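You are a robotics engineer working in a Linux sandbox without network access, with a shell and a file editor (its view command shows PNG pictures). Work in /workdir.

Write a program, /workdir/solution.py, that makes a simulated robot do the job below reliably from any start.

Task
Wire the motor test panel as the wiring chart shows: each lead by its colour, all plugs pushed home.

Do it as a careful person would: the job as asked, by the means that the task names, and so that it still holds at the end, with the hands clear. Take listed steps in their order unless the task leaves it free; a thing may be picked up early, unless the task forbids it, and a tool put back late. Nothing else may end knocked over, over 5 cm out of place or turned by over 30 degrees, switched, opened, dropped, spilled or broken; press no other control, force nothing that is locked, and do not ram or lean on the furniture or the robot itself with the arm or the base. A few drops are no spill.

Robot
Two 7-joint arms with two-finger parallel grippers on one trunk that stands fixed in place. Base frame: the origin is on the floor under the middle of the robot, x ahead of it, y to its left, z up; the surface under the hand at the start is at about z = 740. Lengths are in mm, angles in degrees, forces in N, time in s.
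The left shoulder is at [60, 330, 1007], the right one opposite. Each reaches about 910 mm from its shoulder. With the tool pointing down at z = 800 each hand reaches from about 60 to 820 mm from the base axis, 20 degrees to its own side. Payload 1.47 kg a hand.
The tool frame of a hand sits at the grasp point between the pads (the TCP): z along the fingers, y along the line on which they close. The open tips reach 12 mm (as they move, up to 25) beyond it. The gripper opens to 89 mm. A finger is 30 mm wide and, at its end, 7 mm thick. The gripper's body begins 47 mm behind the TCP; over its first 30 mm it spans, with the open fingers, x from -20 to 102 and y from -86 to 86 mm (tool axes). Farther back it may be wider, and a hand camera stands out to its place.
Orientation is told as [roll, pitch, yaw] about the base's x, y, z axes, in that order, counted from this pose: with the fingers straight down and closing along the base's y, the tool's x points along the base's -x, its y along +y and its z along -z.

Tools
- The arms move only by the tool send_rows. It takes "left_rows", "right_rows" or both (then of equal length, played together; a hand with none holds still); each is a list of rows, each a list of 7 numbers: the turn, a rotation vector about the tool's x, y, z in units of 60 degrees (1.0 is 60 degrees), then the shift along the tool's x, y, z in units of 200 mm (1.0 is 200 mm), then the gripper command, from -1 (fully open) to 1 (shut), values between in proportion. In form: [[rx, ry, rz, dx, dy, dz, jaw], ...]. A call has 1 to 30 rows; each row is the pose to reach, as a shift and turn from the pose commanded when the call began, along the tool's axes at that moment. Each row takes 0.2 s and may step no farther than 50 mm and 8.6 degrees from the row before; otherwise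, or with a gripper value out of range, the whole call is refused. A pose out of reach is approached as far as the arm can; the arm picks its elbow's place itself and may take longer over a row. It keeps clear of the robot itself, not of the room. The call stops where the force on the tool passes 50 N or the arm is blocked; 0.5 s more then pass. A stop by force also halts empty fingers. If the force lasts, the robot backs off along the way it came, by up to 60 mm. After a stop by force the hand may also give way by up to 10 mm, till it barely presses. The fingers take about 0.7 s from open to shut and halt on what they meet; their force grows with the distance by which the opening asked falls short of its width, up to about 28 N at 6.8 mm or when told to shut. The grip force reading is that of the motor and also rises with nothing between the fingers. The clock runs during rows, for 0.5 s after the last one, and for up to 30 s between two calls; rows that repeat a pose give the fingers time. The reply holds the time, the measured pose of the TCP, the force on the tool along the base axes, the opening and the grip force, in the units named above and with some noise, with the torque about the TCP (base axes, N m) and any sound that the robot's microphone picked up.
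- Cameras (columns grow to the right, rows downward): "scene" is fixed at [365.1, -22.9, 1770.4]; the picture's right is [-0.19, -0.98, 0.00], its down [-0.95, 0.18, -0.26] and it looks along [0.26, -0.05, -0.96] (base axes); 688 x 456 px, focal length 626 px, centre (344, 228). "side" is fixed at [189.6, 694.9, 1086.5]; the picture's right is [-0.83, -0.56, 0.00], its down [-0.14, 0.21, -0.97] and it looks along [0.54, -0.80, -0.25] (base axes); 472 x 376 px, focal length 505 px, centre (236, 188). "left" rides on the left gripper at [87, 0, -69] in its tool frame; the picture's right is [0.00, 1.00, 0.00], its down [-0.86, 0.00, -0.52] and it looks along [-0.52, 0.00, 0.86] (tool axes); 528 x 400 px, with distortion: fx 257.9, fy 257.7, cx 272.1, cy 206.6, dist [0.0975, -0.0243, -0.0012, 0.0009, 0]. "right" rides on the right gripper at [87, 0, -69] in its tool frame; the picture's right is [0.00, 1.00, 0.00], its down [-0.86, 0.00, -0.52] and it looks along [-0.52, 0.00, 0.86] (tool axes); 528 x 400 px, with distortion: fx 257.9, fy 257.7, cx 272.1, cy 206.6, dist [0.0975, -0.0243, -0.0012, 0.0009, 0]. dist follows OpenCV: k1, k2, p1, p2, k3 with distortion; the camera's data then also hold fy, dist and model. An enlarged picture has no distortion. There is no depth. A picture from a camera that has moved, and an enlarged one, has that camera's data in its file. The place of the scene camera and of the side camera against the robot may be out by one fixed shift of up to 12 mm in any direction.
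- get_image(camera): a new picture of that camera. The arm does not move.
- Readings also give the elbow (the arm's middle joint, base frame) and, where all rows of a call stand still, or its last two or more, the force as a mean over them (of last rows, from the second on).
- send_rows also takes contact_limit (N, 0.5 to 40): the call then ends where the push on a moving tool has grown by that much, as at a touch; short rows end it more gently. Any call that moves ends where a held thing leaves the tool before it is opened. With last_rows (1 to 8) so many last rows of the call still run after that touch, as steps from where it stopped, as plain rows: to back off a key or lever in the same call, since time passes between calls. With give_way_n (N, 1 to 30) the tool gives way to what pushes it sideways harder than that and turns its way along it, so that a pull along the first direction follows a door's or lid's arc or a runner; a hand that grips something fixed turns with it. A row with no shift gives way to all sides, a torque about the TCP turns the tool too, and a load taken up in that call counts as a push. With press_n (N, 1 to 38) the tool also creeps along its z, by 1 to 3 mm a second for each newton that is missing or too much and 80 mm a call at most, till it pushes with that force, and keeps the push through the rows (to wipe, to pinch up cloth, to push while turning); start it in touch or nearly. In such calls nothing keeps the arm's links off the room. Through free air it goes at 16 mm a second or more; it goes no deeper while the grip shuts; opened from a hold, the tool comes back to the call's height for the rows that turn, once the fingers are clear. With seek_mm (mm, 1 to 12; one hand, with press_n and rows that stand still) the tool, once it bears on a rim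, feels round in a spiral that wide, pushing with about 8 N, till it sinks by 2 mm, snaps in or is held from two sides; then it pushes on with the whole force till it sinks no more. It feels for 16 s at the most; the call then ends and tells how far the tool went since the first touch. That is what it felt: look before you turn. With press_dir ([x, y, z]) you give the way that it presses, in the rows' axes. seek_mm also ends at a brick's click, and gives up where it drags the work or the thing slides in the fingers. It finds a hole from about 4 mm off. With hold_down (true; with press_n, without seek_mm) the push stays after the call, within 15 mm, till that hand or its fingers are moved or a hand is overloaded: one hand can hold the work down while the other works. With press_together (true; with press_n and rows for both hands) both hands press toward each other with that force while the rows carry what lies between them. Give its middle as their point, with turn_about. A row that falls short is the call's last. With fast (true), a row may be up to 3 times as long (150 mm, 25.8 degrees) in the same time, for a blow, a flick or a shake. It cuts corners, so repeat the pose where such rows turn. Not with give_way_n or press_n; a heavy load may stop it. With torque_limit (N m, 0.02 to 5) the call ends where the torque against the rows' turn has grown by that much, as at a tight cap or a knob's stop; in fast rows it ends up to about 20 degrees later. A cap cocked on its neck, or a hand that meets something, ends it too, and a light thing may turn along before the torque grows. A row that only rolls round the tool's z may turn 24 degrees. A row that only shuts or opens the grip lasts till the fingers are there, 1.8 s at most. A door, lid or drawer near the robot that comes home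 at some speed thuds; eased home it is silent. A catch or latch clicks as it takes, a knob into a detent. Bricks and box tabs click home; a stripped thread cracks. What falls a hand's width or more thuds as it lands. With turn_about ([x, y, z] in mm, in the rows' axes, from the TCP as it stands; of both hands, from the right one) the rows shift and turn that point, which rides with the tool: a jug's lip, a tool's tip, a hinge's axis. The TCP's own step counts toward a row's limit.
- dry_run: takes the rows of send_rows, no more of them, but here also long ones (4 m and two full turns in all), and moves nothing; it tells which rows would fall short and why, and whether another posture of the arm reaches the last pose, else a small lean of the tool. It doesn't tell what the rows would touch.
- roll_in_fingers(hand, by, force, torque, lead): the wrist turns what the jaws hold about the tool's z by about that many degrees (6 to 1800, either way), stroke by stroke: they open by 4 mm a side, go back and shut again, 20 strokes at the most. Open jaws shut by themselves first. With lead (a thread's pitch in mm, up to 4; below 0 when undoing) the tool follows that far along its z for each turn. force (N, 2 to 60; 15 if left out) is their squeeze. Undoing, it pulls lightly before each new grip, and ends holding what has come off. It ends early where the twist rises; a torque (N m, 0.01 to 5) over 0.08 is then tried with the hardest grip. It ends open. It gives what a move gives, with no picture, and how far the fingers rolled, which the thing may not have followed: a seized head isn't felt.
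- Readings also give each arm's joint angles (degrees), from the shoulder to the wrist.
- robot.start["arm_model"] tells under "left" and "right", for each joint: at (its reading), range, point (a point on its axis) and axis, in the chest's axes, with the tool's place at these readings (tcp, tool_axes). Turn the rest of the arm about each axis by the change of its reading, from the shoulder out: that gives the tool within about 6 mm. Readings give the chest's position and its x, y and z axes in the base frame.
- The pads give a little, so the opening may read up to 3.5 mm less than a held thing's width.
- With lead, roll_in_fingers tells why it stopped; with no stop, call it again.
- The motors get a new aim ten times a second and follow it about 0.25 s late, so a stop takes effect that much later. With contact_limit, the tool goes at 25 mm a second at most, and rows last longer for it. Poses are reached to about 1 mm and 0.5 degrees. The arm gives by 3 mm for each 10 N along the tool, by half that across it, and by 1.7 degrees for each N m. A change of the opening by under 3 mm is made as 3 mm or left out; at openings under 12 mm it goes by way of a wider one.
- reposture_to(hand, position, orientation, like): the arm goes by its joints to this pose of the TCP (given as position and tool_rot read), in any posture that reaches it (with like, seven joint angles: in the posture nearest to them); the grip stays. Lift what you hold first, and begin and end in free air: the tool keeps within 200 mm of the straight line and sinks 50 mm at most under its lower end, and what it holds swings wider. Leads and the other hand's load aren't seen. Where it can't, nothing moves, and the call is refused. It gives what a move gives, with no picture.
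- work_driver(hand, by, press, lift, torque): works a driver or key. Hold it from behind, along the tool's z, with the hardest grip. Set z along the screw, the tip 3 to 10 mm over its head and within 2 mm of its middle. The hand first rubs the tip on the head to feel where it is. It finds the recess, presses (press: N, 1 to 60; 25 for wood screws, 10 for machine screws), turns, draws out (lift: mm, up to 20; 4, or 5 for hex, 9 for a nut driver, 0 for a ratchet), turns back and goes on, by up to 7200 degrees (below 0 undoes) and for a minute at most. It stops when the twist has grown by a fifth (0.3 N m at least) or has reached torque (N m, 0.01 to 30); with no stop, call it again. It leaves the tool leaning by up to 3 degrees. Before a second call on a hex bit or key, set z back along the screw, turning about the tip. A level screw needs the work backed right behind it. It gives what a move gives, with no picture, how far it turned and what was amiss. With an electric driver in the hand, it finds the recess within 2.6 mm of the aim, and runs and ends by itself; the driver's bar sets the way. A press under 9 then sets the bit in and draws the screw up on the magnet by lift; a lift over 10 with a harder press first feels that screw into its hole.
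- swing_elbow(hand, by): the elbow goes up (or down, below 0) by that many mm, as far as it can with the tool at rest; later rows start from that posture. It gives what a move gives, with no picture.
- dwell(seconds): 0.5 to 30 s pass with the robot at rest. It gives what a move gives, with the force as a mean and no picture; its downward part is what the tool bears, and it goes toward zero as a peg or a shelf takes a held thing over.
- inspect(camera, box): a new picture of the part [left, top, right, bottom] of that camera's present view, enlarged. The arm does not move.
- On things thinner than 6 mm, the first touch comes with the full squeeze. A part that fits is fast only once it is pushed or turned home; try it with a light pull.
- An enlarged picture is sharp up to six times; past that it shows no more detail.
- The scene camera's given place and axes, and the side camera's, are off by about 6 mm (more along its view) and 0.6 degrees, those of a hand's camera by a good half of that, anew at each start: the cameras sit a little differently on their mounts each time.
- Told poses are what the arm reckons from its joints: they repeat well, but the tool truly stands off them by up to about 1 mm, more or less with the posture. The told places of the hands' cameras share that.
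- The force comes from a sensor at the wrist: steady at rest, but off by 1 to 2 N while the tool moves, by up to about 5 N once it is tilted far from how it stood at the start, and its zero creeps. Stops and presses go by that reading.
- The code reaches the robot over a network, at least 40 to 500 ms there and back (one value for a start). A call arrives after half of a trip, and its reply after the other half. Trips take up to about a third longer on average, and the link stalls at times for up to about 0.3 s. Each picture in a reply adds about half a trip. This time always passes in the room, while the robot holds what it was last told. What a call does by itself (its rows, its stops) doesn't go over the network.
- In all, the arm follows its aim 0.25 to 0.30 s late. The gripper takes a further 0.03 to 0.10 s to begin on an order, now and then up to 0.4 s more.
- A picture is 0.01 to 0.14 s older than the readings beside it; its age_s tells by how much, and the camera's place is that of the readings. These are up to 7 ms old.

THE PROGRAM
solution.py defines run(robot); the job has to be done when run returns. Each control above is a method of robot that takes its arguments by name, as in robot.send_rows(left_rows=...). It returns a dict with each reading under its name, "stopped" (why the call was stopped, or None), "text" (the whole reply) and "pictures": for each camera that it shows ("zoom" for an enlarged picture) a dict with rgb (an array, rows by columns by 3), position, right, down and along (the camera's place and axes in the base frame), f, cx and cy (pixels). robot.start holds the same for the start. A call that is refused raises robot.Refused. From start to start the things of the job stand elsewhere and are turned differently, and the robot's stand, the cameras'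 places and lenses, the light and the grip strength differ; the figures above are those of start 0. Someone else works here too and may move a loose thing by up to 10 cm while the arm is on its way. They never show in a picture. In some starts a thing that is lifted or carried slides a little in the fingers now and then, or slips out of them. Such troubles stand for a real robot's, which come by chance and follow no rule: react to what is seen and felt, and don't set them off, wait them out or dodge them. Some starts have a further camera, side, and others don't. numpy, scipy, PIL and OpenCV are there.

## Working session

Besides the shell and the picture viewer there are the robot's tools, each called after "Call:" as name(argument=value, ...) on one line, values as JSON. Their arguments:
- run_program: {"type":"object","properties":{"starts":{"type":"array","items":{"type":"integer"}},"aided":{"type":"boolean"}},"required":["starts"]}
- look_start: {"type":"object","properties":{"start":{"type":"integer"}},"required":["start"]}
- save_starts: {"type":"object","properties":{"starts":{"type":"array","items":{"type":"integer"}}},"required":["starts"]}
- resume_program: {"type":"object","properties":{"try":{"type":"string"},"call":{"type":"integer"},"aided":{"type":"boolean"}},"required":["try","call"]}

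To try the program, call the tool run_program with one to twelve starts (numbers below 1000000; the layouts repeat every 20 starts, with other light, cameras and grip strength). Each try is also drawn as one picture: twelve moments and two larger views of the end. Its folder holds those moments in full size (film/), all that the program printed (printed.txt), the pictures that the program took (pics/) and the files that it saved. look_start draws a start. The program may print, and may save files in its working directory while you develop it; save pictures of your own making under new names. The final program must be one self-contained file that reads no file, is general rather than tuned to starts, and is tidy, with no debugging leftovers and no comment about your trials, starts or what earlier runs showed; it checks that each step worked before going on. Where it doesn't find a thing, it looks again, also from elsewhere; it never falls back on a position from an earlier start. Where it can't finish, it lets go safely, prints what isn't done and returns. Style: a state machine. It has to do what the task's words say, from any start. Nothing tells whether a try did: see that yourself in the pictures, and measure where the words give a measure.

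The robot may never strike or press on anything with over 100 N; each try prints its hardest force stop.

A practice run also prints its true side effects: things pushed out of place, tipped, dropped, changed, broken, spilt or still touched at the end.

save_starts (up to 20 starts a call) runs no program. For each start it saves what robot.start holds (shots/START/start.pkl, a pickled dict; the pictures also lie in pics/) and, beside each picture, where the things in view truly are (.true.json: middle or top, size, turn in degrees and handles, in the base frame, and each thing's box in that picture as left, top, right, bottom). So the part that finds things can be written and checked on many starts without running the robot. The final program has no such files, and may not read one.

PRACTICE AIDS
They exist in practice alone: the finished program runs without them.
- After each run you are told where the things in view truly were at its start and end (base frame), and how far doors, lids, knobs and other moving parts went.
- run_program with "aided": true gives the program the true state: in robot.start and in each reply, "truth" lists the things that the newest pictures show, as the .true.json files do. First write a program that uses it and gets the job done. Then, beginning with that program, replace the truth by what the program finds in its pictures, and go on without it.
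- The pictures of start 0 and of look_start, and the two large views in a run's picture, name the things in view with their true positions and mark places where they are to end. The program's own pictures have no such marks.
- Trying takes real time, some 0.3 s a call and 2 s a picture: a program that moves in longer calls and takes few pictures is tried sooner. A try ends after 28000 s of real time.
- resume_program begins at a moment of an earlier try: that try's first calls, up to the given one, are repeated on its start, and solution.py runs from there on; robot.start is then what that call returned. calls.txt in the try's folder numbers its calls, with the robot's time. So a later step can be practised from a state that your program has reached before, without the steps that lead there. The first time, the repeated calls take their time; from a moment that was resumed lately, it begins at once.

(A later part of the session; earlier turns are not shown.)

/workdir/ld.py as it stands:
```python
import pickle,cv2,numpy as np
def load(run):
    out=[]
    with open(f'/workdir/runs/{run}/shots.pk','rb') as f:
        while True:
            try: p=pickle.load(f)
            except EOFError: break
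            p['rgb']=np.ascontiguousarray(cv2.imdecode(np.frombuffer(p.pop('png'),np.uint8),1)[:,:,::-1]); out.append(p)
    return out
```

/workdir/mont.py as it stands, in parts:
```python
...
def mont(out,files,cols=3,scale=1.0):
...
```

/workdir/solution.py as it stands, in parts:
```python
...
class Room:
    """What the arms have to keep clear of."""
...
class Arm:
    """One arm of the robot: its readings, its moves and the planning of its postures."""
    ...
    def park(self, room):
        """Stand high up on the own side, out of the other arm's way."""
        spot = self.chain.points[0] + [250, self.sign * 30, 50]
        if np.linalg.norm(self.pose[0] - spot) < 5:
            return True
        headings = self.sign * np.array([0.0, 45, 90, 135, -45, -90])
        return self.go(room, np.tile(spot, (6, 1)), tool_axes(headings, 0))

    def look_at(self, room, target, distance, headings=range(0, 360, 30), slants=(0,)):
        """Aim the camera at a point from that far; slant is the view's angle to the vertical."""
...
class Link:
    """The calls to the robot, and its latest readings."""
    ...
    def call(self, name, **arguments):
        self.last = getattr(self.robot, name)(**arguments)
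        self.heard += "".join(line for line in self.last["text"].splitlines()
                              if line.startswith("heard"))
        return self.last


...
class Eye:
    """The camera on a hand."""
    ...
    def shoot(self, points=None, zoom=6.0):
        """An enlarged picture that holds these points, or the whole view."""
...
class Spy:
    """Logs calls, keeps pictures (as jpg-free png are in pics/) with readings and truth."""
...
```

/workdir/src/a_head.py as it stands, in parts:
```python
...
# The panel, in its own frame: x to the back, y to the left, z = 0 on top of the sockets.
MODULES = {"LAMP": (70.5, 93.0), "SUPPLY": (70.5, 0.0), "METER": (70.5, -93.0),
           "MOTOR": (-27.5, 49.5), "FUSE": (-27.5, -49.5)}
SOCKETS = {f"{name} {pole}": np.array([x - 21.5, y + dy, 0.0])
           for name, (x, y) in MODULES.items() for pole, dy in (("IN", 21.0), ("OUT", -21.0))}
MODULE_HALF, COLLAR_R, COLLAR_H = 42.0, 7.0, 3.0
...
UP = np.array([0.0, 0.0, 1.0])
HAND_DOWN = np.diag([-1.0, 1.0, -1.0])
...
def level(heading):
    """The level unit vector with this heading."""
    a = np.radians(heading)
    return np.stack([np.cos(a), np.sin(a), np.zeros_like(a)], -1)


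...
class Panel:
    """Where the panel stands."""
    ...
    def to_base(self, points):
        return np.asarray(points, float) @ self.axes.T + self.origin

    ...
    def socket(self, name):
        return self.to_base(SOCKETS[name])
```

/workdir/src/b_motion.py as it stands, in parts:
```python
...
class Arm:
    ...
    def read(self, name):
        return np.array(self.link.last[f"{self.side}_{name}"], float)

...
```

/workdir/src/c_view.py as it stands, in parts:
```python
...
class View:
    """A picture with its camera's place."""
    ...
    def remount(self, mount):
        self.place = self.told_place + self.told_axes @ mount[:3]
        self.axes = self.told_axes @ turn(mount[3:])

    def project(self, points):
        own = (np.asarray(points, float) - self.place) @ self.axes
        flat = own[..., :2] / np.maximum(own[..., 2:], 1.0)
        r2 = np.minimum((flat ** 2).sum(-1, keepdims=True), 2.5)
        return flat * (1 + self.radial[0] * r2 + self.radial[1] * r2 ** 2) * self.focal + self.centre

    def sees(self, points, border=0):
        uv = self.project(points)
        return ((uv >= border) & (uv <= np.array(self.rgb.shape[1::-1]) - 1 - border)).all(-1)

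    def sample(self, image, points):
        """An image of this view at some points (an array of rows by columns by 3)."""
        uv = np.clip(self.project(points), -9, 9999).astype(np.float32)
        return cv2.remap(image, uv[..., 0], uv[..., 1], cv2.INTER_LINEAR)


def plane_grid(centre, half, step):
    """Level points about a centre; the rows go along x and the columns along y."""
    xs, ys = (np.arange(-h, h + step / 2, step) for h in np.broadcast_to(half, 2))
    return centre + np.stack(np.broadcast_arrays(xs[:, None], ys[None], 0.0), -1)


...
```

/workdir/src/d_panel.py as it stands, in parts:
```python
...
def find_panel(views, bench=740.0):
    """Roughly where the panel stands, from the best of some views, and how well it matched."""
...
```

View /workdir/v/m.png

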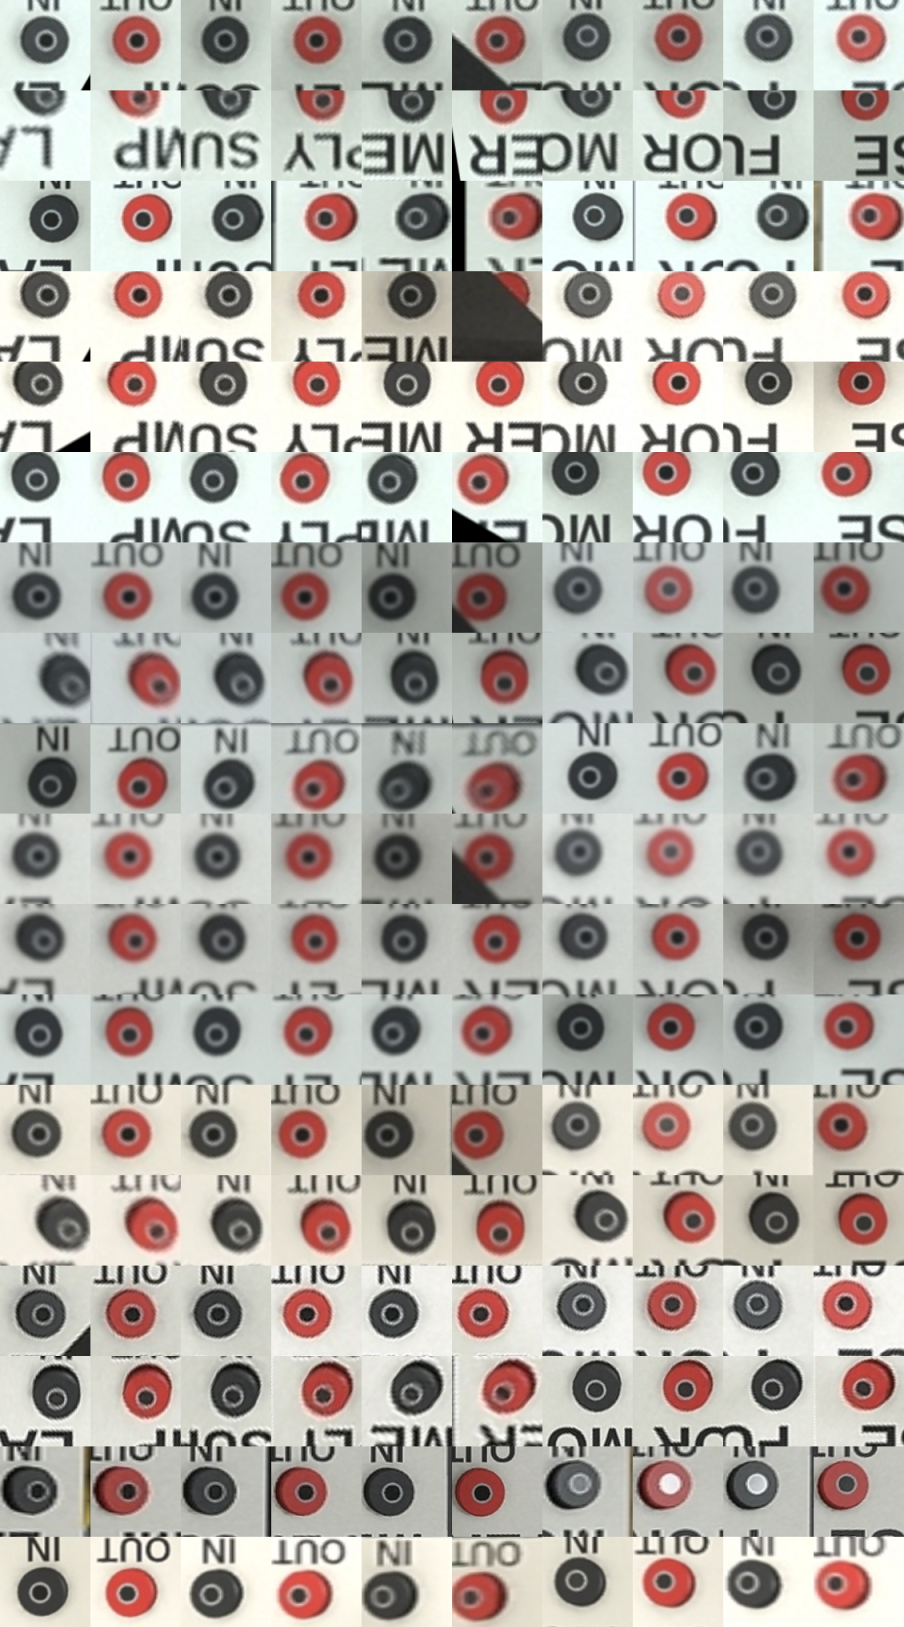

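```bash
cd /workdir && cat > src/e_survey.py <<'E'
def collar_outline(view, green, at):
    """The middle of the collar near a point, from its outline on the white face, or None."""
    rays = level(np.arange(0.0, 360.0, 12.0))
    slant = (at - view.place)[:2] / (view.place[2] - at[2])
    radius = COLLAR_R + np.abs(rays[:, :2] @ slant) * COLLAR_H / 2
    across = np.linspace(-2.4, 2.4, 25)
    basis = np.column_stack([rays[:, :2], np.ones(len(rays))])
    for _ in range(4):
        points = at + rays[:, None] * (radius[:, None] + across)[..., None]
        if not view.sees(points, 1).all():
            return None
        shade = view.sample(green, points)
        dark, light = np.median(shade[:, :3]), np.median(shade[:, -3:])
        if light < 1.35 * dark + 10:
            return None
        inside = np.clip(((light + dark) / 2 - shade) / (0.4 * (light - dark)) + 0.5, 0, 1)
        edge = inside.mean(1) * 5.0 - 2.5
        good = np.abs(edge - np.median(edge)) < 2.5
        for limit in (0.8, 0.45):
            fit = np.linalg.lstsq(basis[good], edge[good], rcond=None)[0]
            good = np.abs(edge - basis @ fit) < limit
            if good.sum() < 8:
                return None
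        at = at + [fit[0], fit[1], 0]
    return at if good.mean() > 0.8 and abs(fit[2]) < 1.0 else None


def find_collars(view, panel, names, reach):
    """The pixels of those sockets' collars that a view shows within reach of their places."""
    step = 1.0
    middles = {name: panel.socket(name) - UP * COLLAR_H / 2 for name in names}
    middles = {name: at for name, at in middles.items() if view.sees(at)}
    green = view.rgb[..., 1].astype(np.float32)
    r = np.linalg.norm(plane_grid(np.zeros(3), 11, step), axis=-1)
    disc, ring = (r > 3) & (r < COLLAR_R - 0.5), (r > COLLAR_R + 1) & (r < 11)
    kernel = (ring / ring.sum() - disc / disc.sum()).astype(np.float32)
    answers = {}
    for name, at in middles.items():
        patch = np.log(view.sample(green, plane_grid(at, reach + 11, step)) + 15)
        answers[name] = np.clip(cv2.filter2D(patch, -1, kernel)[11:-11, 11:-11], 0, 1.2)
    if not answers:
        return {}
    shifts = plane_grid(np.zeros(3), reach, step)
    common = shifts.reshape(-1, 3)[sum(answers.values()).argmax()]
    near = np.linalg.norm(shifts - common, axis=-1) < 6
    found = {}
    for name, answer in answers.items():
        at = collar_outline(view, green, middles[name] + shifts[near][answer[near].argmax()])
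        if at is not None:
            found[name] = view.project(at)
    return found


def adjust(panel, sightings):
    """Fit the panel's pose and the hand cameras' mounts to the collars seen in many views.

    Gives the panel, the mounts and the typical misfit in mm."""
    sides = ("left", "right")
    spread = np.concatenate([[30, 30, 10, 5], np.tile([3, 3, 3, 0.4, 0.4, 0.4], 2)])
    first = np.concatenate([panel.pose, np.zeros(12)])

    def misfits(x):
        guess, errors = Panel(*x[:4]), []
        for view, found in sightings:
            view.remount(x[4:].reshape(2, 6)[sides.index(view.side)])
            at = np.array([guess.socket(name) for name in found]) - UP * COLLAR_H / 2
            scale = np.linalg.norm(at - view.place, axis=1, keepdims=True) / view.focal
            errors.append(((view.project(at) - list(found.values())) * scale).ravel())
        return np.concatenate(errors)

    x = least_squares(lambda x: np.concatenate([misfits(x) / 0.7, (x - first) / spread]),
                      first, loss="soft_l1", f_scale=2.0, x_scale=spread).x
    return Panel(*x[:4]), dict(zip(sides, x[4:].reshape(2, 6))), np.median(np.abs(misfits(x)))


E
cat > b2.py <<'E'
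import sys,pickle,time; sys.path.insert(0,'/workdir')
from ld import *; from mont import mont
exec(''.join(open(f'src/{n}.py').read() for n in('a_head','b_motion','c_view','d_panel','e_survey')))
np.set_printoptions(precision=2,suppress=True,linewidth=200)
import glob
RUNS=sorted(r[5:] for r in glob.glob('runs/01[01]_*'))
cal={}
for run in RUNS:
    S=load(run); V=[]
    for s in S:
        if s['tag']=='panel': v=View(s); v.side=s['cam']; V.append(v)
    panel,sc=find_panel(V[:1])
    t=time.time()
    G=[(v,find_collars(v,panel,SOCKETS,20)) for v in V]; n0=[len(f) for v,f in G]
    panel,m,e=adjust(panel,[g for g in G if g[1]])
    for v in V: v.remount(m[v.side])
    G=[(v,find_collars(v,panel,SOCKETS,4)) for v in V]
    panel,m,e=adjust(panel,[g for g in G if g[1]])
    print(run,panel.pose,m['left'],m['right'],round(e,2),n0,[len(f) for v,f in G],round(time.time()-t,1))
    for v in V: v.rgb=None
    cal[run]=(panel.pose,m,[(v.__dict__,f) for v,f in G])
pickle.dump(cal,open('cal.pk','wb'))
E
python3 b2.py
```

```text
010_start0 [640.58 -29.41 784.78   0.18] [-5.13  1.48  2.99 -0.13  0.25  0.01] [ 1.55 -1.18 -0.87 -0.33 -0.55 -0.16] 0.67 [10, 9, 9, 10, 10, 9, 9, 8, 10, 10] [10, 9, 9, 10, 10, 9, 9, 10, 10, 10] 0.7
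010_start8 [540.75  20.55 784.15   0.21] [-3.18 -1.02  5.2  -0.23  0.32  0.41] [-0.82 -1.79  4.67  0.25  0.36 -0.12] 0.5 [8, 9, 9, 9, 10, 9, 8, 9, 9, 9] [8, 9, 9, 9, 10, 9, 8, 9, 9, 9] 0.7
011_start1 [540.56 -80.09 783.81   0.14] [-1.83  0.49  7.85  0.12 -0.08  0.3 ] [-0.78 -1.4  -1.09 -0.09  0.4  -0.43] 0.39 [10, 9, 9, 10, 10, 9, 9, 10, 10, 10] [10, 9, 9, 10, 10, 9, 9, 9, 10, 10] 0.6
011_start13 [540.01  20.79 785.3    0.23] [-1.85  0.04  4.37  0.31 -0.36 -0.22] [ 0.24 -1.46  1.99  0.27  0.01 -0.21] 0.34 [9, 10, 10, 10, 10, 10, 9, 10, 10, 10] [9, 10, 10, 10, 10, 10, 9, 9, 10, 10] 0.7
011_start17 [639.87  69.45 783.88  -0.03] [ 1.18 -0.13  7.51 -0.06  0.35 -0.09] [-1.54 -0.45  0.51  0.21  0.08  0.07] 0.27 [9, 9, 10, 10, 9, 9, 10, 10, 9] [8, 9, 10, 10, 9, 9, 10, 10, 9] 0.6
011_start19 [590.65  69.97 784.28   0.17] [-3.08  0.4   3.78  0.09 -0.4  -0.04] [ 2.5  -1.74  6.71  0.05  0.08 -0.08] 0.32 [9, 10, 10, 10, 9, 10, 9, 10, 10, 9] [9, 10, 10, 10, 9, 10, 9, 10, 10, 9] 0.7
011_start23 [539.94  20.44 784.47   0.13] [-0.72 -2.71  6.4   0.08 -0.32 -0.  ] [-0.45  0.74  7.16 -0.2  -0.12 -0.23] 0.29 [10, 10, 10, 9, 10, 10, 9, 10, 9] [10, 10, 9, 9, 10, 10, 10, 10, 9] 0.6
011_start44 [590.5  -79.93 784.61  -0.13] [-2.99  1.88 -2.41 -0.38  0.02  0.21] [-1.57 -0.7   0.94  0.38  0.21  0.09] 0.31 [9, 9, 9, 10, 10, 10, 9, 10, 10, 10] [9, 9, 10, 10, 10, 10, 9, 9, 10, 10] 0.6
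011_start7 [639.88  69.97 784.51   0.28] [-2.48  1.33  1.54 -0.11  0.11 -0.01] [ 1.42  2.38 -1.72  0.32 -0.15  0.07] 0.29 [9, 9, 9, 10, 10, 10, 10, 10, 9] [9, 9, 9, 10, 10, 10, 10, 10, 9] 0.6
011_start9 [590.42  20.04 784.19  -0.09] [-4.1   0.12  3.76 -0.11  0.16  0.03] [ 0.34 -0.94 -3.02 -0.01 -0.1   0.08] 0.3 [9, 9, 10, 10, 10, 9, 9, 9, 10, 10] [9, 9, 10, 10, 10, 9, 9, 10, 10, 10] 0.6
```

```bash
cd /workdir && cat > b3.py <<'E'
import sys,pickle,time; sys.path.insert(0,'/workdir')
exec(''.join(open(f'src/{n}.py').read() for n in('a_head','b_motion','c_view','d_panel','e_survey')))
np.set_printoptions(precision=2,suppress=True,linewidth=200)
cal=pickle.load(open('cal.pk','rb')); N=list(SOCKETS); S0=np.array([SOCKETS[n] for n in N])
D=[]
for run,(pose,m,G) in cal.items():
    g=[]
    for d,f in G:
        v=View.__new__(View); v.__dict__=d; g.append((v,[N.index(n) for n in f],np.array(list(f.values()))))
    D.append((run,pose,g))
def fit(run,pose,g,S,mode):
    # params: panel4, mounts 2x(6+3), perview 6
    nv=len(g); sp=np.concatenate([[30,30,10,5],np.tile([3,3,3,.4,.4,.4,.01 if 'f' in mode else 1e-6,.02 if 'c' in mode else 1e-6,.02 if 'k' in mode else 1e-6],2),np.tile([.5,.5,.5,.1,.1,.1] if 'v' in mode else [1e-4]*6,nv)])
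    x0=np.concatenate([pose,np.zeros(len(sp)-4)])
    def res(x,out=False):
        P=Panel(*x[:4]); E=[]
        for k,(v,i,uv) in enumerate(g):
            m=x[4:22].reshape(2,9)[int(v.side=='right')]
            v.remount(m[:6]+x[22+6*k:28+6*k]); at=P.to_base(S[i])-UP*1.5
            pr=v.project(at); pr=(pr-v.centre)*(1+m[6])+v.centre
            fl=(pr-v.centre)/v.focal; pr=pr+fl*(fl**2).sum(1,keepdims=True)*m[8]*v.focal
            e=(pr-uv)*np.linalg.norm(at-v.place,axis=1,keepdims=True)/v.focal
            E.append(e if not out else (i,e@v.axes[:2,:2].T,e))
        return E if out else np.concatenate([np.concatenate(E).ravel()/0.15,(x-x0)/sp])
    x=least_squares(res,x0,x_scale=sp,loss='soft_l1',f_scale=2,max_nfev=15).x
    return x,res(x,True)
S=S0.copy()
for it in range(2):
    acc=np.zeros((10,2)); cnt=np.zeros(10)
    for run,pose,g in D[:5]:
        x,E=fit(run,pose,g,S,'v')
        for (v,_,_),(i,eb,e) in zip(g,E):
            if v.axes[2,2]<-0.9: acc[i]+=eb; cnt[i]+=1
    S[:,:2]-=acc/cnt[:,None]
    print(dict(zip(N,S[:,:2])))
for mode in('','v','vf','vfk'):
    print(mode)
    for run,pose,g in D[:6]:
        x,E=fit(run,pose,g,S,mode)
        print(run,x[:4],x[4:10],x[10:13]*100,x[13:19],x[19:22]*100,'rms %.2f'%np.sqrt(np.mean(np.concatenate([e for i,eb,e in E])**2)),'pv',x[22:].reshape(-1,6).std(0))
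E
time python3 b3.py
```

```text
{'LAMP IN': array([ 49.17, 113.47]), 'LAMP OUT': array([49.24, 71.99]), 'SUPPLY IN': array([49.23, 20.75]), 'SUPPLY OUT': array([ 49.21, -20.71]), 'METER IN': array([ 49.25, -72.  ]), 'METER OUT': array([  49.21, -113.46]), 'MOTOR IN': array([-49.41,  70.07]), 'MOTOR OUT': array([-49.34,  28.62]), 'FUSE IN': array([-49.4 , -28.63]), 'FUSE OUT': array([-49.38, -70.09])}
{'LAMP IN': array([ 49.22, 113.41]), 'LAMP OUT': array([49.25, 71.99]), 'SUPPLY IN': array([49.24, 20.75]), 'SUPPLY OUT': array([ 49.23, -20.71]), 'METER IN': array([ 49.26, -71.99]), 'METER OUT': array([  49.29, -113.43]), 'MOTOR IN': array([-49.42,  70.01]), 'MOTOR OUT': array([-49.41,  28.59]), 'FUSE IN': array([-49.43, -28.57]), 'FUSE OUT': array([-49.4, -70. ])}

010_start0 [640.41 -29.49 785.17   0.31] [-3.58  2.23  2.79 -0.03  0.01 -0.12] [0. 0. 0.] [ 1.91 -1.19 -0.51 -0.39 -0.61 -0.4 ] [-0. -0. -0.] rms 0.84 pv [0. 0. 0. 0. 0. 0.]
010_start8 [540.65  20.39 784.46   0.17] [-3.87 -0.47  5.06 -0.1   0.45  0.47] [-0.  0. -0.] [-0.93 -1.8   4.68  0.23  0.39 -0.07] [-0.  0.  0.] rms 1.07 pv [0. 0. 0. 0. 0. 0.]
011_start1 [540.6  -80.11 783.89  -0.04] [-2.05  0.56  7.87  0.12 -0.04  0.46] [-0. -0. -0.] [-0.65 -1.41 -1.12 -0.1   0.37 -0.24] [-0.  0. -0.] rms 0.48 pv [0. 0. 0. 0. 0. 0.]
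011_start13 [540.11  20.75 785.17   0.3 ] [-1.51  0.18  4.88  0.34 -0.43 -0.29] [ 0.  0. -0.] [-0.33 -1.07  2.27  0.35  0.1  -0.28] [ 0. -0. -0.] rms 0.37 pv [0. 0. 0. 0. 0. 0.]
011_start17 [639.91  69.44 783.82   0.07] [ 1.37  0.04  7.67 -0.02  0.32 -0.21] [-0. -0.  0.] [-2.93 -0.06  0.79  0.28  0.35  0.02] [-0.  0.  0.] rms 0.19 pv [0. 0. 0. 0. 0. 0.]
011_start19 [590.67  69.97 784.26   0.16] [-1.75  0.74  3.94  0.15 -0.66 -0.03] [ 0.  0. -0.] [ 1.73 -1.84  6.89  0.03  0.23 -0.04] [-0. -0.  0.] rms 0.28 pv [0. 0. 0. 0. 0. 0.]
v
010_start0 [640.57 -29.39 784.81   0.08] [-3.6   1.01  2.6  -0.24 -0.04  0.  ] [ 0. -0.  0.] [ 0.28  0.08 -0.3  -0.08 -0.31 -0.1 ] [-0.  0. -0.] rms 0.18 pv [0.35 0.31 0.04 0.06 0.07 0.01]
010_start8 [540.84  20.63 783.92   0.13] [-2.31 -0.15  6.01 -0.06  0.11  0.39] [ 0. -0. -0.] [-0.55 -2.33  5.13  0.15  0.3  -0.02] [0. 0. 0.] rms 0.14 pv [0.64 0.34 0.22 0.07 0.13 0.03]
011_start1 [540.64 -80.05 783.9    0.03] [-3.62  0.2   7.9   0.06  0.27  0.44] [ 0. -0.  0.] [ 0.17 -0.89 -0.94  0.01  0.21 -0.33] [-0. -0.  0.] rms 0.04 pv [0.31 0.22 0.29 0.02 0.05 0.03]
011_start13 [540.02  20.64 784.88   0.18] [-2.32  0.32  5.    0.38 -0.26 -0.17] [0. 0. 0.] [ 0.37 -1.62  2.63  0.24 -0.02 -0.16] [ 0.  0. -0.] rms 0.04 pv [0.24 0.16 0.44 0.04 0.04 0.02]
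011_start17 [640.03  69.64 783.96  -0.05] [ 0.87 -0.04  7.55 -0.04  0.4  -0.1 ] [0. 0. 0.] [-2.5  -0.48  0.77  0.2   0.26  0.13] [-0. -0. -0.] rms 0.03 pv [0.11 0.06 0.19 0.05 0.03 0.02]
011_start19 [590.62  69.99 784.23   0.09] [-3.05  0.2   4.34  0.04 -0.41  0.02] [0. 0. 0.] [ 2.25 -1.99  6.76 -0.01  0.12  0.04] [ 0. -0. -0.] rms 0.13 pv [0.21 0.15 0.28 0.03 0.04 0.01]
vf
010_start0 [640.6  -29.39 784.76   0.07] [-4.65  0.17  1.61 -0.39  0.16  0.01] [ 0.37 -0.    0.  ] [ 0.79  0.33 -0.13 -0.02 -0.41 -0.08] [-0.01  0.   -0.  ] rms 0.10 pv [0.4  0.36 0.1  0.07 0.08 0.02]
010_start8 [540.75  20.67 783.85   0.07] [-1.8  -0.34  4.78 -0.1   0.03  0.39] [ 0.48 -0.   -0.  ] [-0.51 -2.57  3.89  0.1   0.29  0.04] [ 0.47 -0.    0.  ] rms 0.13 pv [0.54 0.32 0.44 0.07 0.11 0.07]
011_start1 [540.56 -80.03 783.95   0.04] [-4.17  0.28  5.33  0.06  0.37  0.44] [ 0.91 -0.    0.  ] [ 0.18 -0.81 -0.56  0.02  0.21 -0.34] [-0.15 -0.   -0.  ] rms 0.07 pv [0.29 0.16 0.13 0.03 0.06 0.02]
011_start13 [540.01  20.64 784.93   0.18] [-2.35  0.31  4.03  0.37 -0.25 -0.17] [0.34 0.   0.  ] [ 0.38 -1.61  1.88  0.24 -0.02 -0.16] [ 0.26 -0.   -0.  ] rms 0.04 pv [0.24 0.16 0.43 0.04 0.04 0.02]
011_start17 [640.03  69.64 783.98  -0.05] [ 0.85 -0.05  7.06 -0.04  0.4  -0.1 ] [ 0.17 -0.    0.  ] [-2.51 -0.47  1.02  0.21  0.26  0.13] [-0.09  0.   -0.  ] rms 0.03 pv [0.11 0.06 0.19 0.05 0.03 0.02]
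011_start19 [590.65  69.94 784.26   0.09] [-3.2   0.21  3.7   0.04 -0.37  0.03] [ 0.15 -0.   -0.  ] [ 2.17 -2.02  6.17 -0.01  0.14  0.03] [ 0.26  0.   -0.  ] rms 0.03 pv [0.16 0.14 0.24 0.02 0.03 0.01]
vfk
010_start0 [640.6  -29.39 784.76   0.07] [-4.67  0.2   1.52 -0.39  0.16  0.01] [ 0.35 -0.    0.44] [ 0.8   0.3  -0.08 -0.03 -0.41 -0.08] [-0.    0.   -0.22] rms 0.10 pv [0.4  0.36 0.1  0.07 0.08 0.02]
010_start8 [540.74  20.68 783.86   0.06] [-1.81 -0.4   4.85 -0.11  0.03  0.4 ] [ 0.49 -0.   -0.34] [-0.51 -2.55  3.81  0.11  0.29  0.05] [0.48 0.   0.18] rms 0.13 pv [0.54 0.32 0.43 0.07 0.11 0.07]
011_start1 [540.56 -80.03 783.94   0.04] [-4.18  0.32  5.21  0.07  0.37  0.43] [ 0.91 -0.    0.36] [ 0.18 -0.82 -0.56  0.01  0.21 -0.34] [-0.15 -0.   -0.03] rms 0.07 pv [0.29 0.16 0.14 0.03 0.06 0.02]
011_start13 [540.01  20.64 784.92   0.18] [-2.33  0.34  3.97  0.38 -0.25 -0.17] [ 0.34 -0.    0.22] [ 0.38 -1.61  1.89  0.24 -0.02 -0.16] [ 0.26  0.   -0.02] rms 0.04 pv [0.24 0.16 0.43 0.04 0.04 0.02]
011_start17 [640.03  69.64 783.97  -0.05] [ 0.86 -0.04  7.05 -0.04  0.4  -0.1 ] [ 0.17 -0.    0.11] [-2.5  -0.48  1.05  0.2   0.26  0.13] [-0.1   0.   -0.07] rms 0.03 pv [0.11 0.06 0.19 0.04 0.03 0.02]
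011_start19 [590.65  69.94 784.26   0.1 ] [-3.21  0.2   3.7   0.04 -0.37  0.02] [ 0.15 -0.   -0.01] [ 2.14 -2.05  6.28 -0.02  0.14  0.03] [ 0.25  0.   -0.29] rms 0.03 pv [0.17 0.14 0.23 0.02 0.03 0.01]
real	0m19.595s
user	0m38.044s
sys	0m0.131s
```

```bash
cd /workdir && python3 - <<'E'
import re
s=open('src/a_head.py').read()
s=s.replace('''MODULES = {"LAMP": (70.5, 93.0), "SUPPLY": (70.5, 0.0), "METER": (70.5, -93.0),
           "MOTOR": (-27.5, 49.5), "FUSE": (-27.5, -49.5)}''','''MODULES = {"LAMP": (71.5, 94.0), "SUPPLY": (71.5, 0.0), "METER": (71.5, -94.0),
           "MOTOR": (-28.5, 50.0), "FUSE": (-28.5, -50.0)}''')
open('src/a_head.py','w').write(s)
E
python3 b2.py; cat > b4.py <<'E'
exec(open('b3.py').read().split('S=S0.copy()')[0])
from ld import *
for run,pose,g in D[:4]:
    x,E=fit(run,pose,g,S0,'v')
    print(run,x[:4],x[4:10],x[13:19],'rms %.2f'%np.sqrt(np.mean(np.concatenate([e for i,eb,e in E])**2)))
    x,E=fit(run,pose,g,S0,'')
    S=[s for s in load(run) if s['tag']=='panel']
    for s,(v,_,_),(i,eb,e) in zip(S,g,E):
        h=s['cam']; p=np.array(s['read'][h+'_position']); R=Rotation.from_euler('xyz',s['read'][h+'_tool_rot'],degrees=True).as_matrix()@HAND_DOWN
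        print('   ',h,e.mean(0),e.std(0),'age',s.get('age_s'),R.T@(v.told_place-p),np.round(s['read'][h+'_joint angles']))
E
python3 b4.py
```

```text
010_start0 [640.57 -29.45 784.79   0.2 ] [-4.56  1.52 -0.57 -0.14  0.14 -0.06] [ 1.21 -1.18 -4.46 -0.34 -0.49 -0.2 ] 0.69 [10, 9, 9, 10, 10, 9, 9, 8, 10, 10] [10, 9, 9, 10, 10, 9, 9, 10, 10, 10] 0.7
010_start8 [540.58  20.48 784.14   0.27] [-3.39 -0.97  1.56 -0.23  0.36  0.34] [-1.13 -1.83  1.21  0.24  0.42 -0.16] 0.49 [8, 9, 9, 9, 10, 9, 8, 9, 9, 9] [8, 9, 9, 9, 10, 9, 8, 9, 9, 9] 0.7
011_start1 [540.5  -80.02 783.8    0.01] [-1.84  0.33  4.19  0.08 -0.08  0.42] [-0.56 -1.28 -4.86 -0.07  0.35 -0.3 ] 0.28 [10, 9, 9, 10, 10, 9, 9, 10, 10, 10] [10, 9, 9, 10, 10, 9, 9, 10, 10, 10] 0.6
011_start13 [539.9   20.75 785.26   0.25] [-1.69 -0.05  0.84  0.29 -0.39 -0.23] [ 0.14 -1.59 -1.62  0.24  0.03 -0.23] 0.24 [9, 10, 10, 10, 10, 10, 9, 10, 10, 10] [9, 10, 10, 10, 10, 10, 9, 9, 10, 10] 0.7
011_start17 [639.97  69.47 783.83  -0.03] [ 1.5  -0.01  3.81 -0.04  0.3  -0.12] [-2.39 -0.42 -3.11  0.21  0.23  0.1 ] 0.09 [9, 9, 10, 10, 9, 9, 10, 10, 9] [9, 9, 9, 10, 9, 9, 10, 10, 9] 0.6
011_start19 [590.55  69.88 784.24   0.19] [-2.46  0.35  0.17  0.07 -0.53 -0.05] [ 1.84 -1.8   3.13  0.03  0.21 -0.06] 0.2 [9, 10, 10, 10, 9, 10, 9, 10, 10, 9] [9, 10, 10, 10, 9, 10, 9, 10, 10, 9] 0.7
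011_start23 [539.82  20.44 784.45   0.11] [-0.1  -2.97  2.82  0.03 -0.43  0.01] [-0.74  0.9   3.65 -0.17 -0.07 -0.19] 0.14 [10, 10, 10, 9, 10, 10, 9, 10, 9] [10, 10, 9, 9, 10, 10, 9, 10, 9] 0.6
011_start44 [590.45 -80.06 784.56  -0.1 ] [-2.44  1.99 -6.14 -0.36 -0.08  0.19] [-1.34 -0.76 -2.67  0.36  0.15  0.08] 0.24 [9, 9, 9, 10, 10, 10, 9, 10, 10, 10] [9, 9, 10, 10, 10, 10, 9, 8, 10, 10] 0.7
011_start7 [639.82  69.92 784.51   0.2 ] [-2.15  1.36 -2.14 -0.12  0.04  0.07] [ 1.03  2.35 -5.46  0.3  -0.07  0.17] 0.16 [9, 9, 9, 10, 10, 10, 10, 10, 9] [9, 9, 10, 10, 10, 10, 10, 10, 9] 0.6
011_start9 [590.36  19.99 784.2   -0.09] [-3.87  0.05  0.13 -0.13  0.11  0.02] [ 0.11 -0.99 -6.76 -0.03 -0.06  0.08] 0.17 [9, 9, 10, 10, 10, 9, 9, 9, 10, 10] [9, 9, 10, 10, 10, 9, 9, 10, 10, 10] 0.7
010_start0 [640.61 -29.32 784.55   0.09] [-4.73  0.54 -1.01 -0.32  0.17  0.03] [ 1.26  0.2  -3.83 -0.05 -0.5  -0.1 ] rms 0.11
    left [-1.57 -0.1 ] [0.31 0.28] age 0.106 [ 87.18   2.53 -69.16] [ 47.  53. -16.  43.  -8.  87.  97.]
    left [0.74 0.39] [0.04 0.17] age 0.097 [ 87.39   1.8  -69.64] [ -6.  22.  37. 107.   8.  29. -41.]
    left [ 0.58 -0.39] [0.23 0.33] age 0.091 [ 87.54   1.96 -69.59] [ 24.  33.  32.  83. -38.  70. -84.]
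    left [0.14 0.53] [0.12 0.13] age 0.105 [ 86.84   2.31 -69.45] [ 12.  15.  26. 143.  17. -34. -16.]
    left [-1.37 -0.67] [0.4  0.45] age 0.116 [ 86.82   2.   -69.34] [ 47.  34. -40.  82.  37.  71.  91.]
    right [-0.77 -1.68] [0.11 0.18] age 0.118 [ 85.79   0.55 -69.52] [-107.  -58.  117.   62.   18.   80.   85.]
    right [0.69 0.3 ] [0.12 0.13] age 0.086 [ 85.88   0.53 -68.83] [-121.  -20.  138.  108.   51.   42.  -73.]
    right [0.09 0.78] [0.25 0.38] age 0.106 [ 86.93   0.58 -69.61] [ -93.  -31.  127.   97.    8.   57. -114.]
    right [ 0.47 -0.86] [0.12 0.3 ] age 0.117 [ 85.87   0.29 -68.86] [-35.  26.  71. 147.  28. -39. -40.]
    right [-0.96  0.18] [0.23 0.23] age 0.105 [ 85.66   0.34 -68.64] [ -5.  51.  54.  59. 146. -73. -22.]
010_start8 [540.85  20.59 783.57   0.1 ] [-2.08 -0.42  2.52 -0.1   0.05  0.43] [-0.51 -2.64  1.68  0.11  0.29  0.02] rms 0.22
    left [-3.04 -0.42] [0.44 0.34] age 0.037 [ 87.07   1.89 -69.4 ] [-82. -64.  95.  85.  33.  80.  78.]
    left [ 0.07 -0.65] [0.16 0.26] age 0.016 [ 87.36   2.08 -69.62] [-86.  -1. 112. 129.  37.  30. -62.]
    left [-0.71 -0.22] [0.26 0.18] age 0.045 [ 86.59   2.19 -69.35] [ -68.  -21.  113.  112.    1.   54. -104.]
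    left [2.54 0.61] [0.27 0.23] age 0.035 [ 87.3    2.5  -69.26] [-61. -31. 124. 131. 108. -28. -43.]
    left [0.38 2.24] [0.4  0.26] age 0.02 [ 87.13   2.25 -69.83] [-26.  43.  78.  93. 138. -66.  -3.]
    right [0.06 0.38] [0.09 0.13] age 0.05 [ 85.62  -0.1  -69.34] [-89. -66.  99.  70.  33.  87.  84.]
    right [-0.02 -0.02] [0.05 0.13] age 0.027 [ 86.23   0.8  -69.36] [-24.   8.  57. 125.  18.  24. -43.]
    right [ 0.28 -0.43] [0.04 0.06] age 0.045 [ 85.46   0.46 -68.96] [ 15.  25.  48.  99. -41.  70. -73.]
    right [-0.18 -0.15] [0.1  0.09] age 0.021 [ 86.25   0.43 -69.38] [  1.   8.  49. 156.  31. -41. -18.]
    right [-0.11  0.22] [0.08 0.14] age 0.034 [ 85.68   0.74 -69.03] [-14.  44.  72.  86. 138. -66.   0.]
011_start1 [540.56 -79.96 783.84   0.02] [-3.58  0.18  4.14  0.05  0.26  0.45] [ 0.2  -0.97 -4.8  -0.01  0.2  -0.32] rms 0.03
    left [-0.14  0.13] [0.17 0.16] age 0.026 [ 86.96   2.5  -69.66] [-98. -66. 100.  58.  44.  93.  84.]
    left [ 0.22 -0.55] [0.09 0.09] age 0.029 [ 86.97   2.06 -69.89] [-84. -21. 116. 116.  56.  36. -63.]
    left [-1.02  0.01] [0.15 0.07] age 0.014 [ 86.78   2.25 -69.42] [ -75.  -14.  126.  116.   -5.   44. -124.]
    left [1.09 0.13] [0.3  0.13] age 0.02 [ 87.13   2.51 -69.5 ] [  3.  21.  59. 143.  50. -48. -38.]
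    left [-0.15  0.04] [0.24 0.08] age 0.027 [ 86.99   1.77 -69.39] [ -1.  47.  67.  76. 137. -69.   3.]
    right [-0.18 -0.01] [0.08 0.06] age 0.041 [ 85.99   0.48 -69.24] [-77. -59.  93.  98.  30.  73.  74.]
    right [ 0.3  -0.35] [0.1  0.09] age 0.042 [ 86.09   0.08 -68.98] [-84.  17. 105. 135.   8.  26. -48.]
    right [ 0.63 -0.23] [0.13 0.03] age 0.042 [ 85.9   -0.24 -68.5 ] [-71.  -3. 117. 122. -19.  53. -93.]
    right [-0.75  0.15] [0.18 0.08] age 0.038 [ 85.76   0.48 -69.09] [-74. -14. 137. 147.  84. -40. -26.]
    right [-0.06  0.55] [0.14 0.12] age 0.023 [ 86.15  -0.3  -68.86] [-39.  42.  83.  99. 140. -64.  -9.]
011_start13 [539.87  20.62 784.85   0.17] [-2.29  0.27  1.19  0.37 -0.26 -0.16] [ 0.47 -1.68 -1.19  0.23 -0.04 -0.15] rms 0.04
    left [ 0.32 -0.5 ] [0.08 0.09] age 0.049 [ 86.49   2.06 -69.99] [-83. -60.  98.  85.  29.  79.  80.]
    left [ 0.23 -0.34] [0.1  0.18] age 0.041 [ 86.69   2.06 -69.78] [-62.  11.  90. 130.  15.  24. -47.]
    left [-0.1   0.15] [0.16 0.13] age 0.029 [ 86.89   2.19 -69.43] [ -65.  -26.  108.  111.    7.   55. -108.]
    left [-0.26  0.46] [0.04 0.07] age 0.025 [ 86.7    2.01 -69.58] [-40. -57.  82. 152. 133.  35. -87.]
    left [-0.17  0.08] [0.18 0.05] age 0.034 [ 87.01   2.21 -69.19] [-24.  38.  71.  92. 145. -63.  -8.]
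    right [-0.21  0.15] [0.18 0.23] age 0.032 [ 85.24   0.39 -69.14] [-88. -65.  99.  71.  33.  86.  84.]
    right [-0.24 -0.01] [0.06 0.09] age 0.051 [ 86.1    0.97 -69.37] [-24.   8.  57. 126.  20.  24. -45.]
    right [-0.28 -0.13] [0.13 0.08] age 0.03 [ 85.93   0.46 -69.25] [ 15.  24.  47.  99. -40.  69. -74.]
    right [ 1.11 -0.01] [0.1  0.11] age 0.032 [ 85.73   0.16 -68.92] [ 13.   6.  35. 157.  26. -40. -13.]
    right [0.28 0.03] [0.14 0.08] age 0.035 [ 85.71  -0.08 -68.98] [-14.  43.  71.  86. 139. -66.  -1.]
```

```bash
cd /workdir && cat > src/x_settle.py <<'E'
def run(robot):
    robot=Spy(robot); link=Link(robot)
    L,Rr=Arm(link,'left'),Arm(link,'right'); L.other,Rr.other=Rr,L
    eyes={a.side:Eye(a) for a in(L,Rr)}
    panel=find_panel([View(p) for p in robot.start['pictures'].values()])[0]; print(panel.pose)
    room=Room(panel); L.park(room); Rr.park(room)
    corners=panel.to_base([[x,y,0] for x in(-65,65) for y in(-128,128)])
    np.set_printoptions(precision=2)
    for arm in(L,):
        sg=arm.sign
        for hs,sl,d in[((60,90,120),(0,10),270),((-60,-90,-120),(0,10),270),((150,180,210),(50,40),300),((0,30,-30),(-25,-15),270),((120,90),(45,35),300)]:
            ok=arm.look_at(room,panel.origin,d,[sg*h for h in hs],sl)
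            for k in range(4):
                robot.tag='panel'; v=eyes[arm.side].shoot(corners); f=find_collars(v,panel,SOCKETS,20)
                if k==0: f0=f; e=0
                at=np.array([panel.socket(n) for n in f if n in f0]); e=(v.project(at)-[f[n] for n in f if n in f0]).mean(0)*d/v.focal
                print(k,link.last['time'],arm.pose[0],arm.read('tool_rot'),v.told_place,v.told_axes[:,2]*280,e)
                link.call('dwell',seconds=0.5)
E
cat src/{a_head,b_motion,c_view,d_panel,e_survey,dev,x_settle}.py > solution.py
```

```text
(no output)
```

Call:
run_program(starts=[8], aided=true)

```text
start 8: the program ran to its end; ended at 55 s after 52 calls; force stops 0; side effects: none; picture: runs/012_start8/film.png
truly, at the start (base frame, mm): red lead middle [474.0, -169.0, 744.0]; red plug middle [364.0, -133.0, 746.0], turned -75.0 degrees; red plug middle [374.0, -175.0, 746.0], turned -75.0 degrees; yellow lead middle [486.0, 85.0, 778.0]; yellow plug middle [395.0, 136.0, 746.0], turned -109.0 degrees; yellow plug middle [381.0, 95.0, 746.0], turned -109.0 degrees; blue lead middle [604.0, -160.0, 743.0]; blue plug middle [490.0, -146.0, 746.0], turned -87.0 degrees; blue plug middle [492.0, -189.0, 746.0], turned -86.0 degrees; green lead middle [557.0, -228.0, 743.0]; green plug middle [443.0, -240.0, 746.0], turned -73.0 degrees; green plug middle [456.0, -281.0, 746.0], turned -73.0 degrees; black lead middle [560.0, 248.0, 743.0]; black plug middle [447.0, 225.0, 746.0], turned -68.0 degrees; black plug middle [463.0, 186.0, 746.0], turned -68.0 degrees
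truly, at the end (base frame, mm): red lead middle [474.0, -169.0, 744.0]; red plug middle [364.0, -133.0, 746.0], turned -75.0 degrees; red plug middle [374.0, -175.0, 746.0], turned -75.0 degrees; yellow lead middle [486.0, 85.0, 778.0]; yellow plug middle [395.0, 136.0, 746.0], turned -109.0 degrees; yellow plug middle [381.0, 95.0, 746.0], turned -109.0 degrees; blue lead middle [604.0, -160.0, 743.0]; blue plug middle [490.0, -146.0, 746.0], turned -87.0 degrees; blue plug middle [492.0, -189.0, 746.0], turned -86.0 degrees; green lead middle [557.0, -228.0, 743.0]; green plug middle [443.0, -240.0, 746.0], turned -73.0 degrees; green plug middle [456.0, -281.0, 746.0], turned -73.0 degrees; black lead middle [560.0, 248.0, 743.0]; black plug middle [447.0, 225.0, 746.0], turned -68.0 degrees; black plug middle [463.0, 186.0, 746.0], turned -68.0 degrees; wiring chart middle [807.0, 115.0, 873.0], turned -84.0 degrees
[546.  18. 785.   0.]
0 11.0 [526.7 -16.2 950.7] [   0.    31.  -120.1] [ 547.5   16.3 1055.3] [   0.48   -0.92 -280.  ] [ 1.46 -1.14]
1 12.5 [526.5 -16.1 951.1] [   0.1   31.  -120.2] [ 547.5   16.4 1055.5] [   0.48   -0.9  -280.  ] [ 1.38 -1.11]
2 14.0 [526.5 -16.1 951.1] [   0.1   31.  -120.2] [ 547.5   16.4 1055.5] [   0.48   -0.9  -280.  ] [ 1.4  -1.12]
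3 15.6 [526.5 -16.1 951.1] [   0.1   31.  -120.2] [ 547.5   16.4 1055.5] [   0.48   -0.92 -280.  ] [ 1.38 -1.14]
0 21.7 [526.6  51.9 951.4] [ -0.2  31.2 119.8] [ 543.7   17.4 1055.6] [   1.09   -0.14 -280.  ] [-4.98 -5.46]
1 23.3 [526.8  51.8 951.3] [ -0.1  31.1 119.9] [ 543.9   17.5 1055.5] [   1.01    0.   -280.  ] [-5.06 -5.49]
2 24.8 [526.8  51.8 951.3] [ -0.1  31.1 119.9] [ 544.    17.5 1055.5] [   1.01    0.   -280.  ] [-4.99 -5.44]
3 26.3 [526.8  51.8 951.3] [ -0.1  31.1 119.9] [ 544.    17.5 1055.5] [   1.01    0.   -280.  ] [-4.98 -5.44]
0 29.7 [437.4 -44.9 941. ] [  0.1 -19.   30.1] [346.1 -95.2 978.1] [ 186.54  108.08 -178.64] [-6.64  3.79]
1 31.2 [438.  -44.4 941. ] [  0.1 -19.1  30.1] [346.2 -95.1 978.1] [ 186.26  108.11 -178.92] [-6.59  3.78]
2 32.8 [438.  -44.4 941. ] [  0.1 -19.1  30.1] [346.2 -95.1 978.1] [ 186.26  108.14 -178.92] [-6.6   3.79]
3 34.2 [438.  -44.4 941. ] [  0.1 -19.1  30.1] [346.2 -95.1 978.1] [ 186.28  108.11 -178.92] [-6.6   3.79]
0 39.8 [439.9  18.2 919.2] [   0.4   55.8 -179.8] [ 431.6   16.1 1030.4] [ 117.46   -1.04 -254.18] [ 3.05 -5.04]
1 41.3 [440.2  17.9 919.4] [   0.2   55.8 -180. ] [ 431.7   15.8 1030.5] [ 117.4    -0.95 -254.21] [ 3.04 -5.03]
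2 42.9 [440.2  17.9 919.4] [   0.2   55.8 -180. ] [ 431.7   15.8 1030.5] [ 117.4    -0.98 -254.21] [ 3.05 -5.04]
3 44.4 [440.2  17.9 919.4] [   0.2   55.8 -179.9] [ 431.7   15.8 1030.5] [ 117.4    -0.98 -254.21] [ 3.07 -5.05]
0 48.4 [490.1 113.7 951.2] [  0.1 -13.9 -59.9] [441.3 202.8 997.6] [ 100.3  -171.53 -197.29] [2.45 7.47]
1 49.9 [490.  114.1 951.4] [  0.1 -14.  -59.9] [441.3 202.8 997.8] [ 100.38 -171.58 -197.2 ] [2.43 7.44]
2 51.5 [490.  114.1 951.4] [  0.1 -14.  -59.9] [441.3 202.8 997.8] [ 100.35 -171.58 -197.23] [2.42 7.43]
3 53.0 [490.  114.1 951.4] [  0.1 -14.  -59.9] [441.3 202.8 997.8] [ 100.35 -171.58 -197.23] [2.41 7.42]
```

```bash
cd /workdir && python3 - <<'E'
import sys,glob; sys.path.insert(0,'/workdir')
from ld import *; from mont import mont
ims=[]
for run in ['010_start8','011_start13','011_start23','011_start44','011_start17']:
    S=[s for s in load(run) if s['tag']=='plug']
    ims+=[s['rgb'][:,:,::-1] for s in S[::3][:6]]
mont('/workdir/v/m.png',ims,6,0.6)
E
```

```text
(no output)
```

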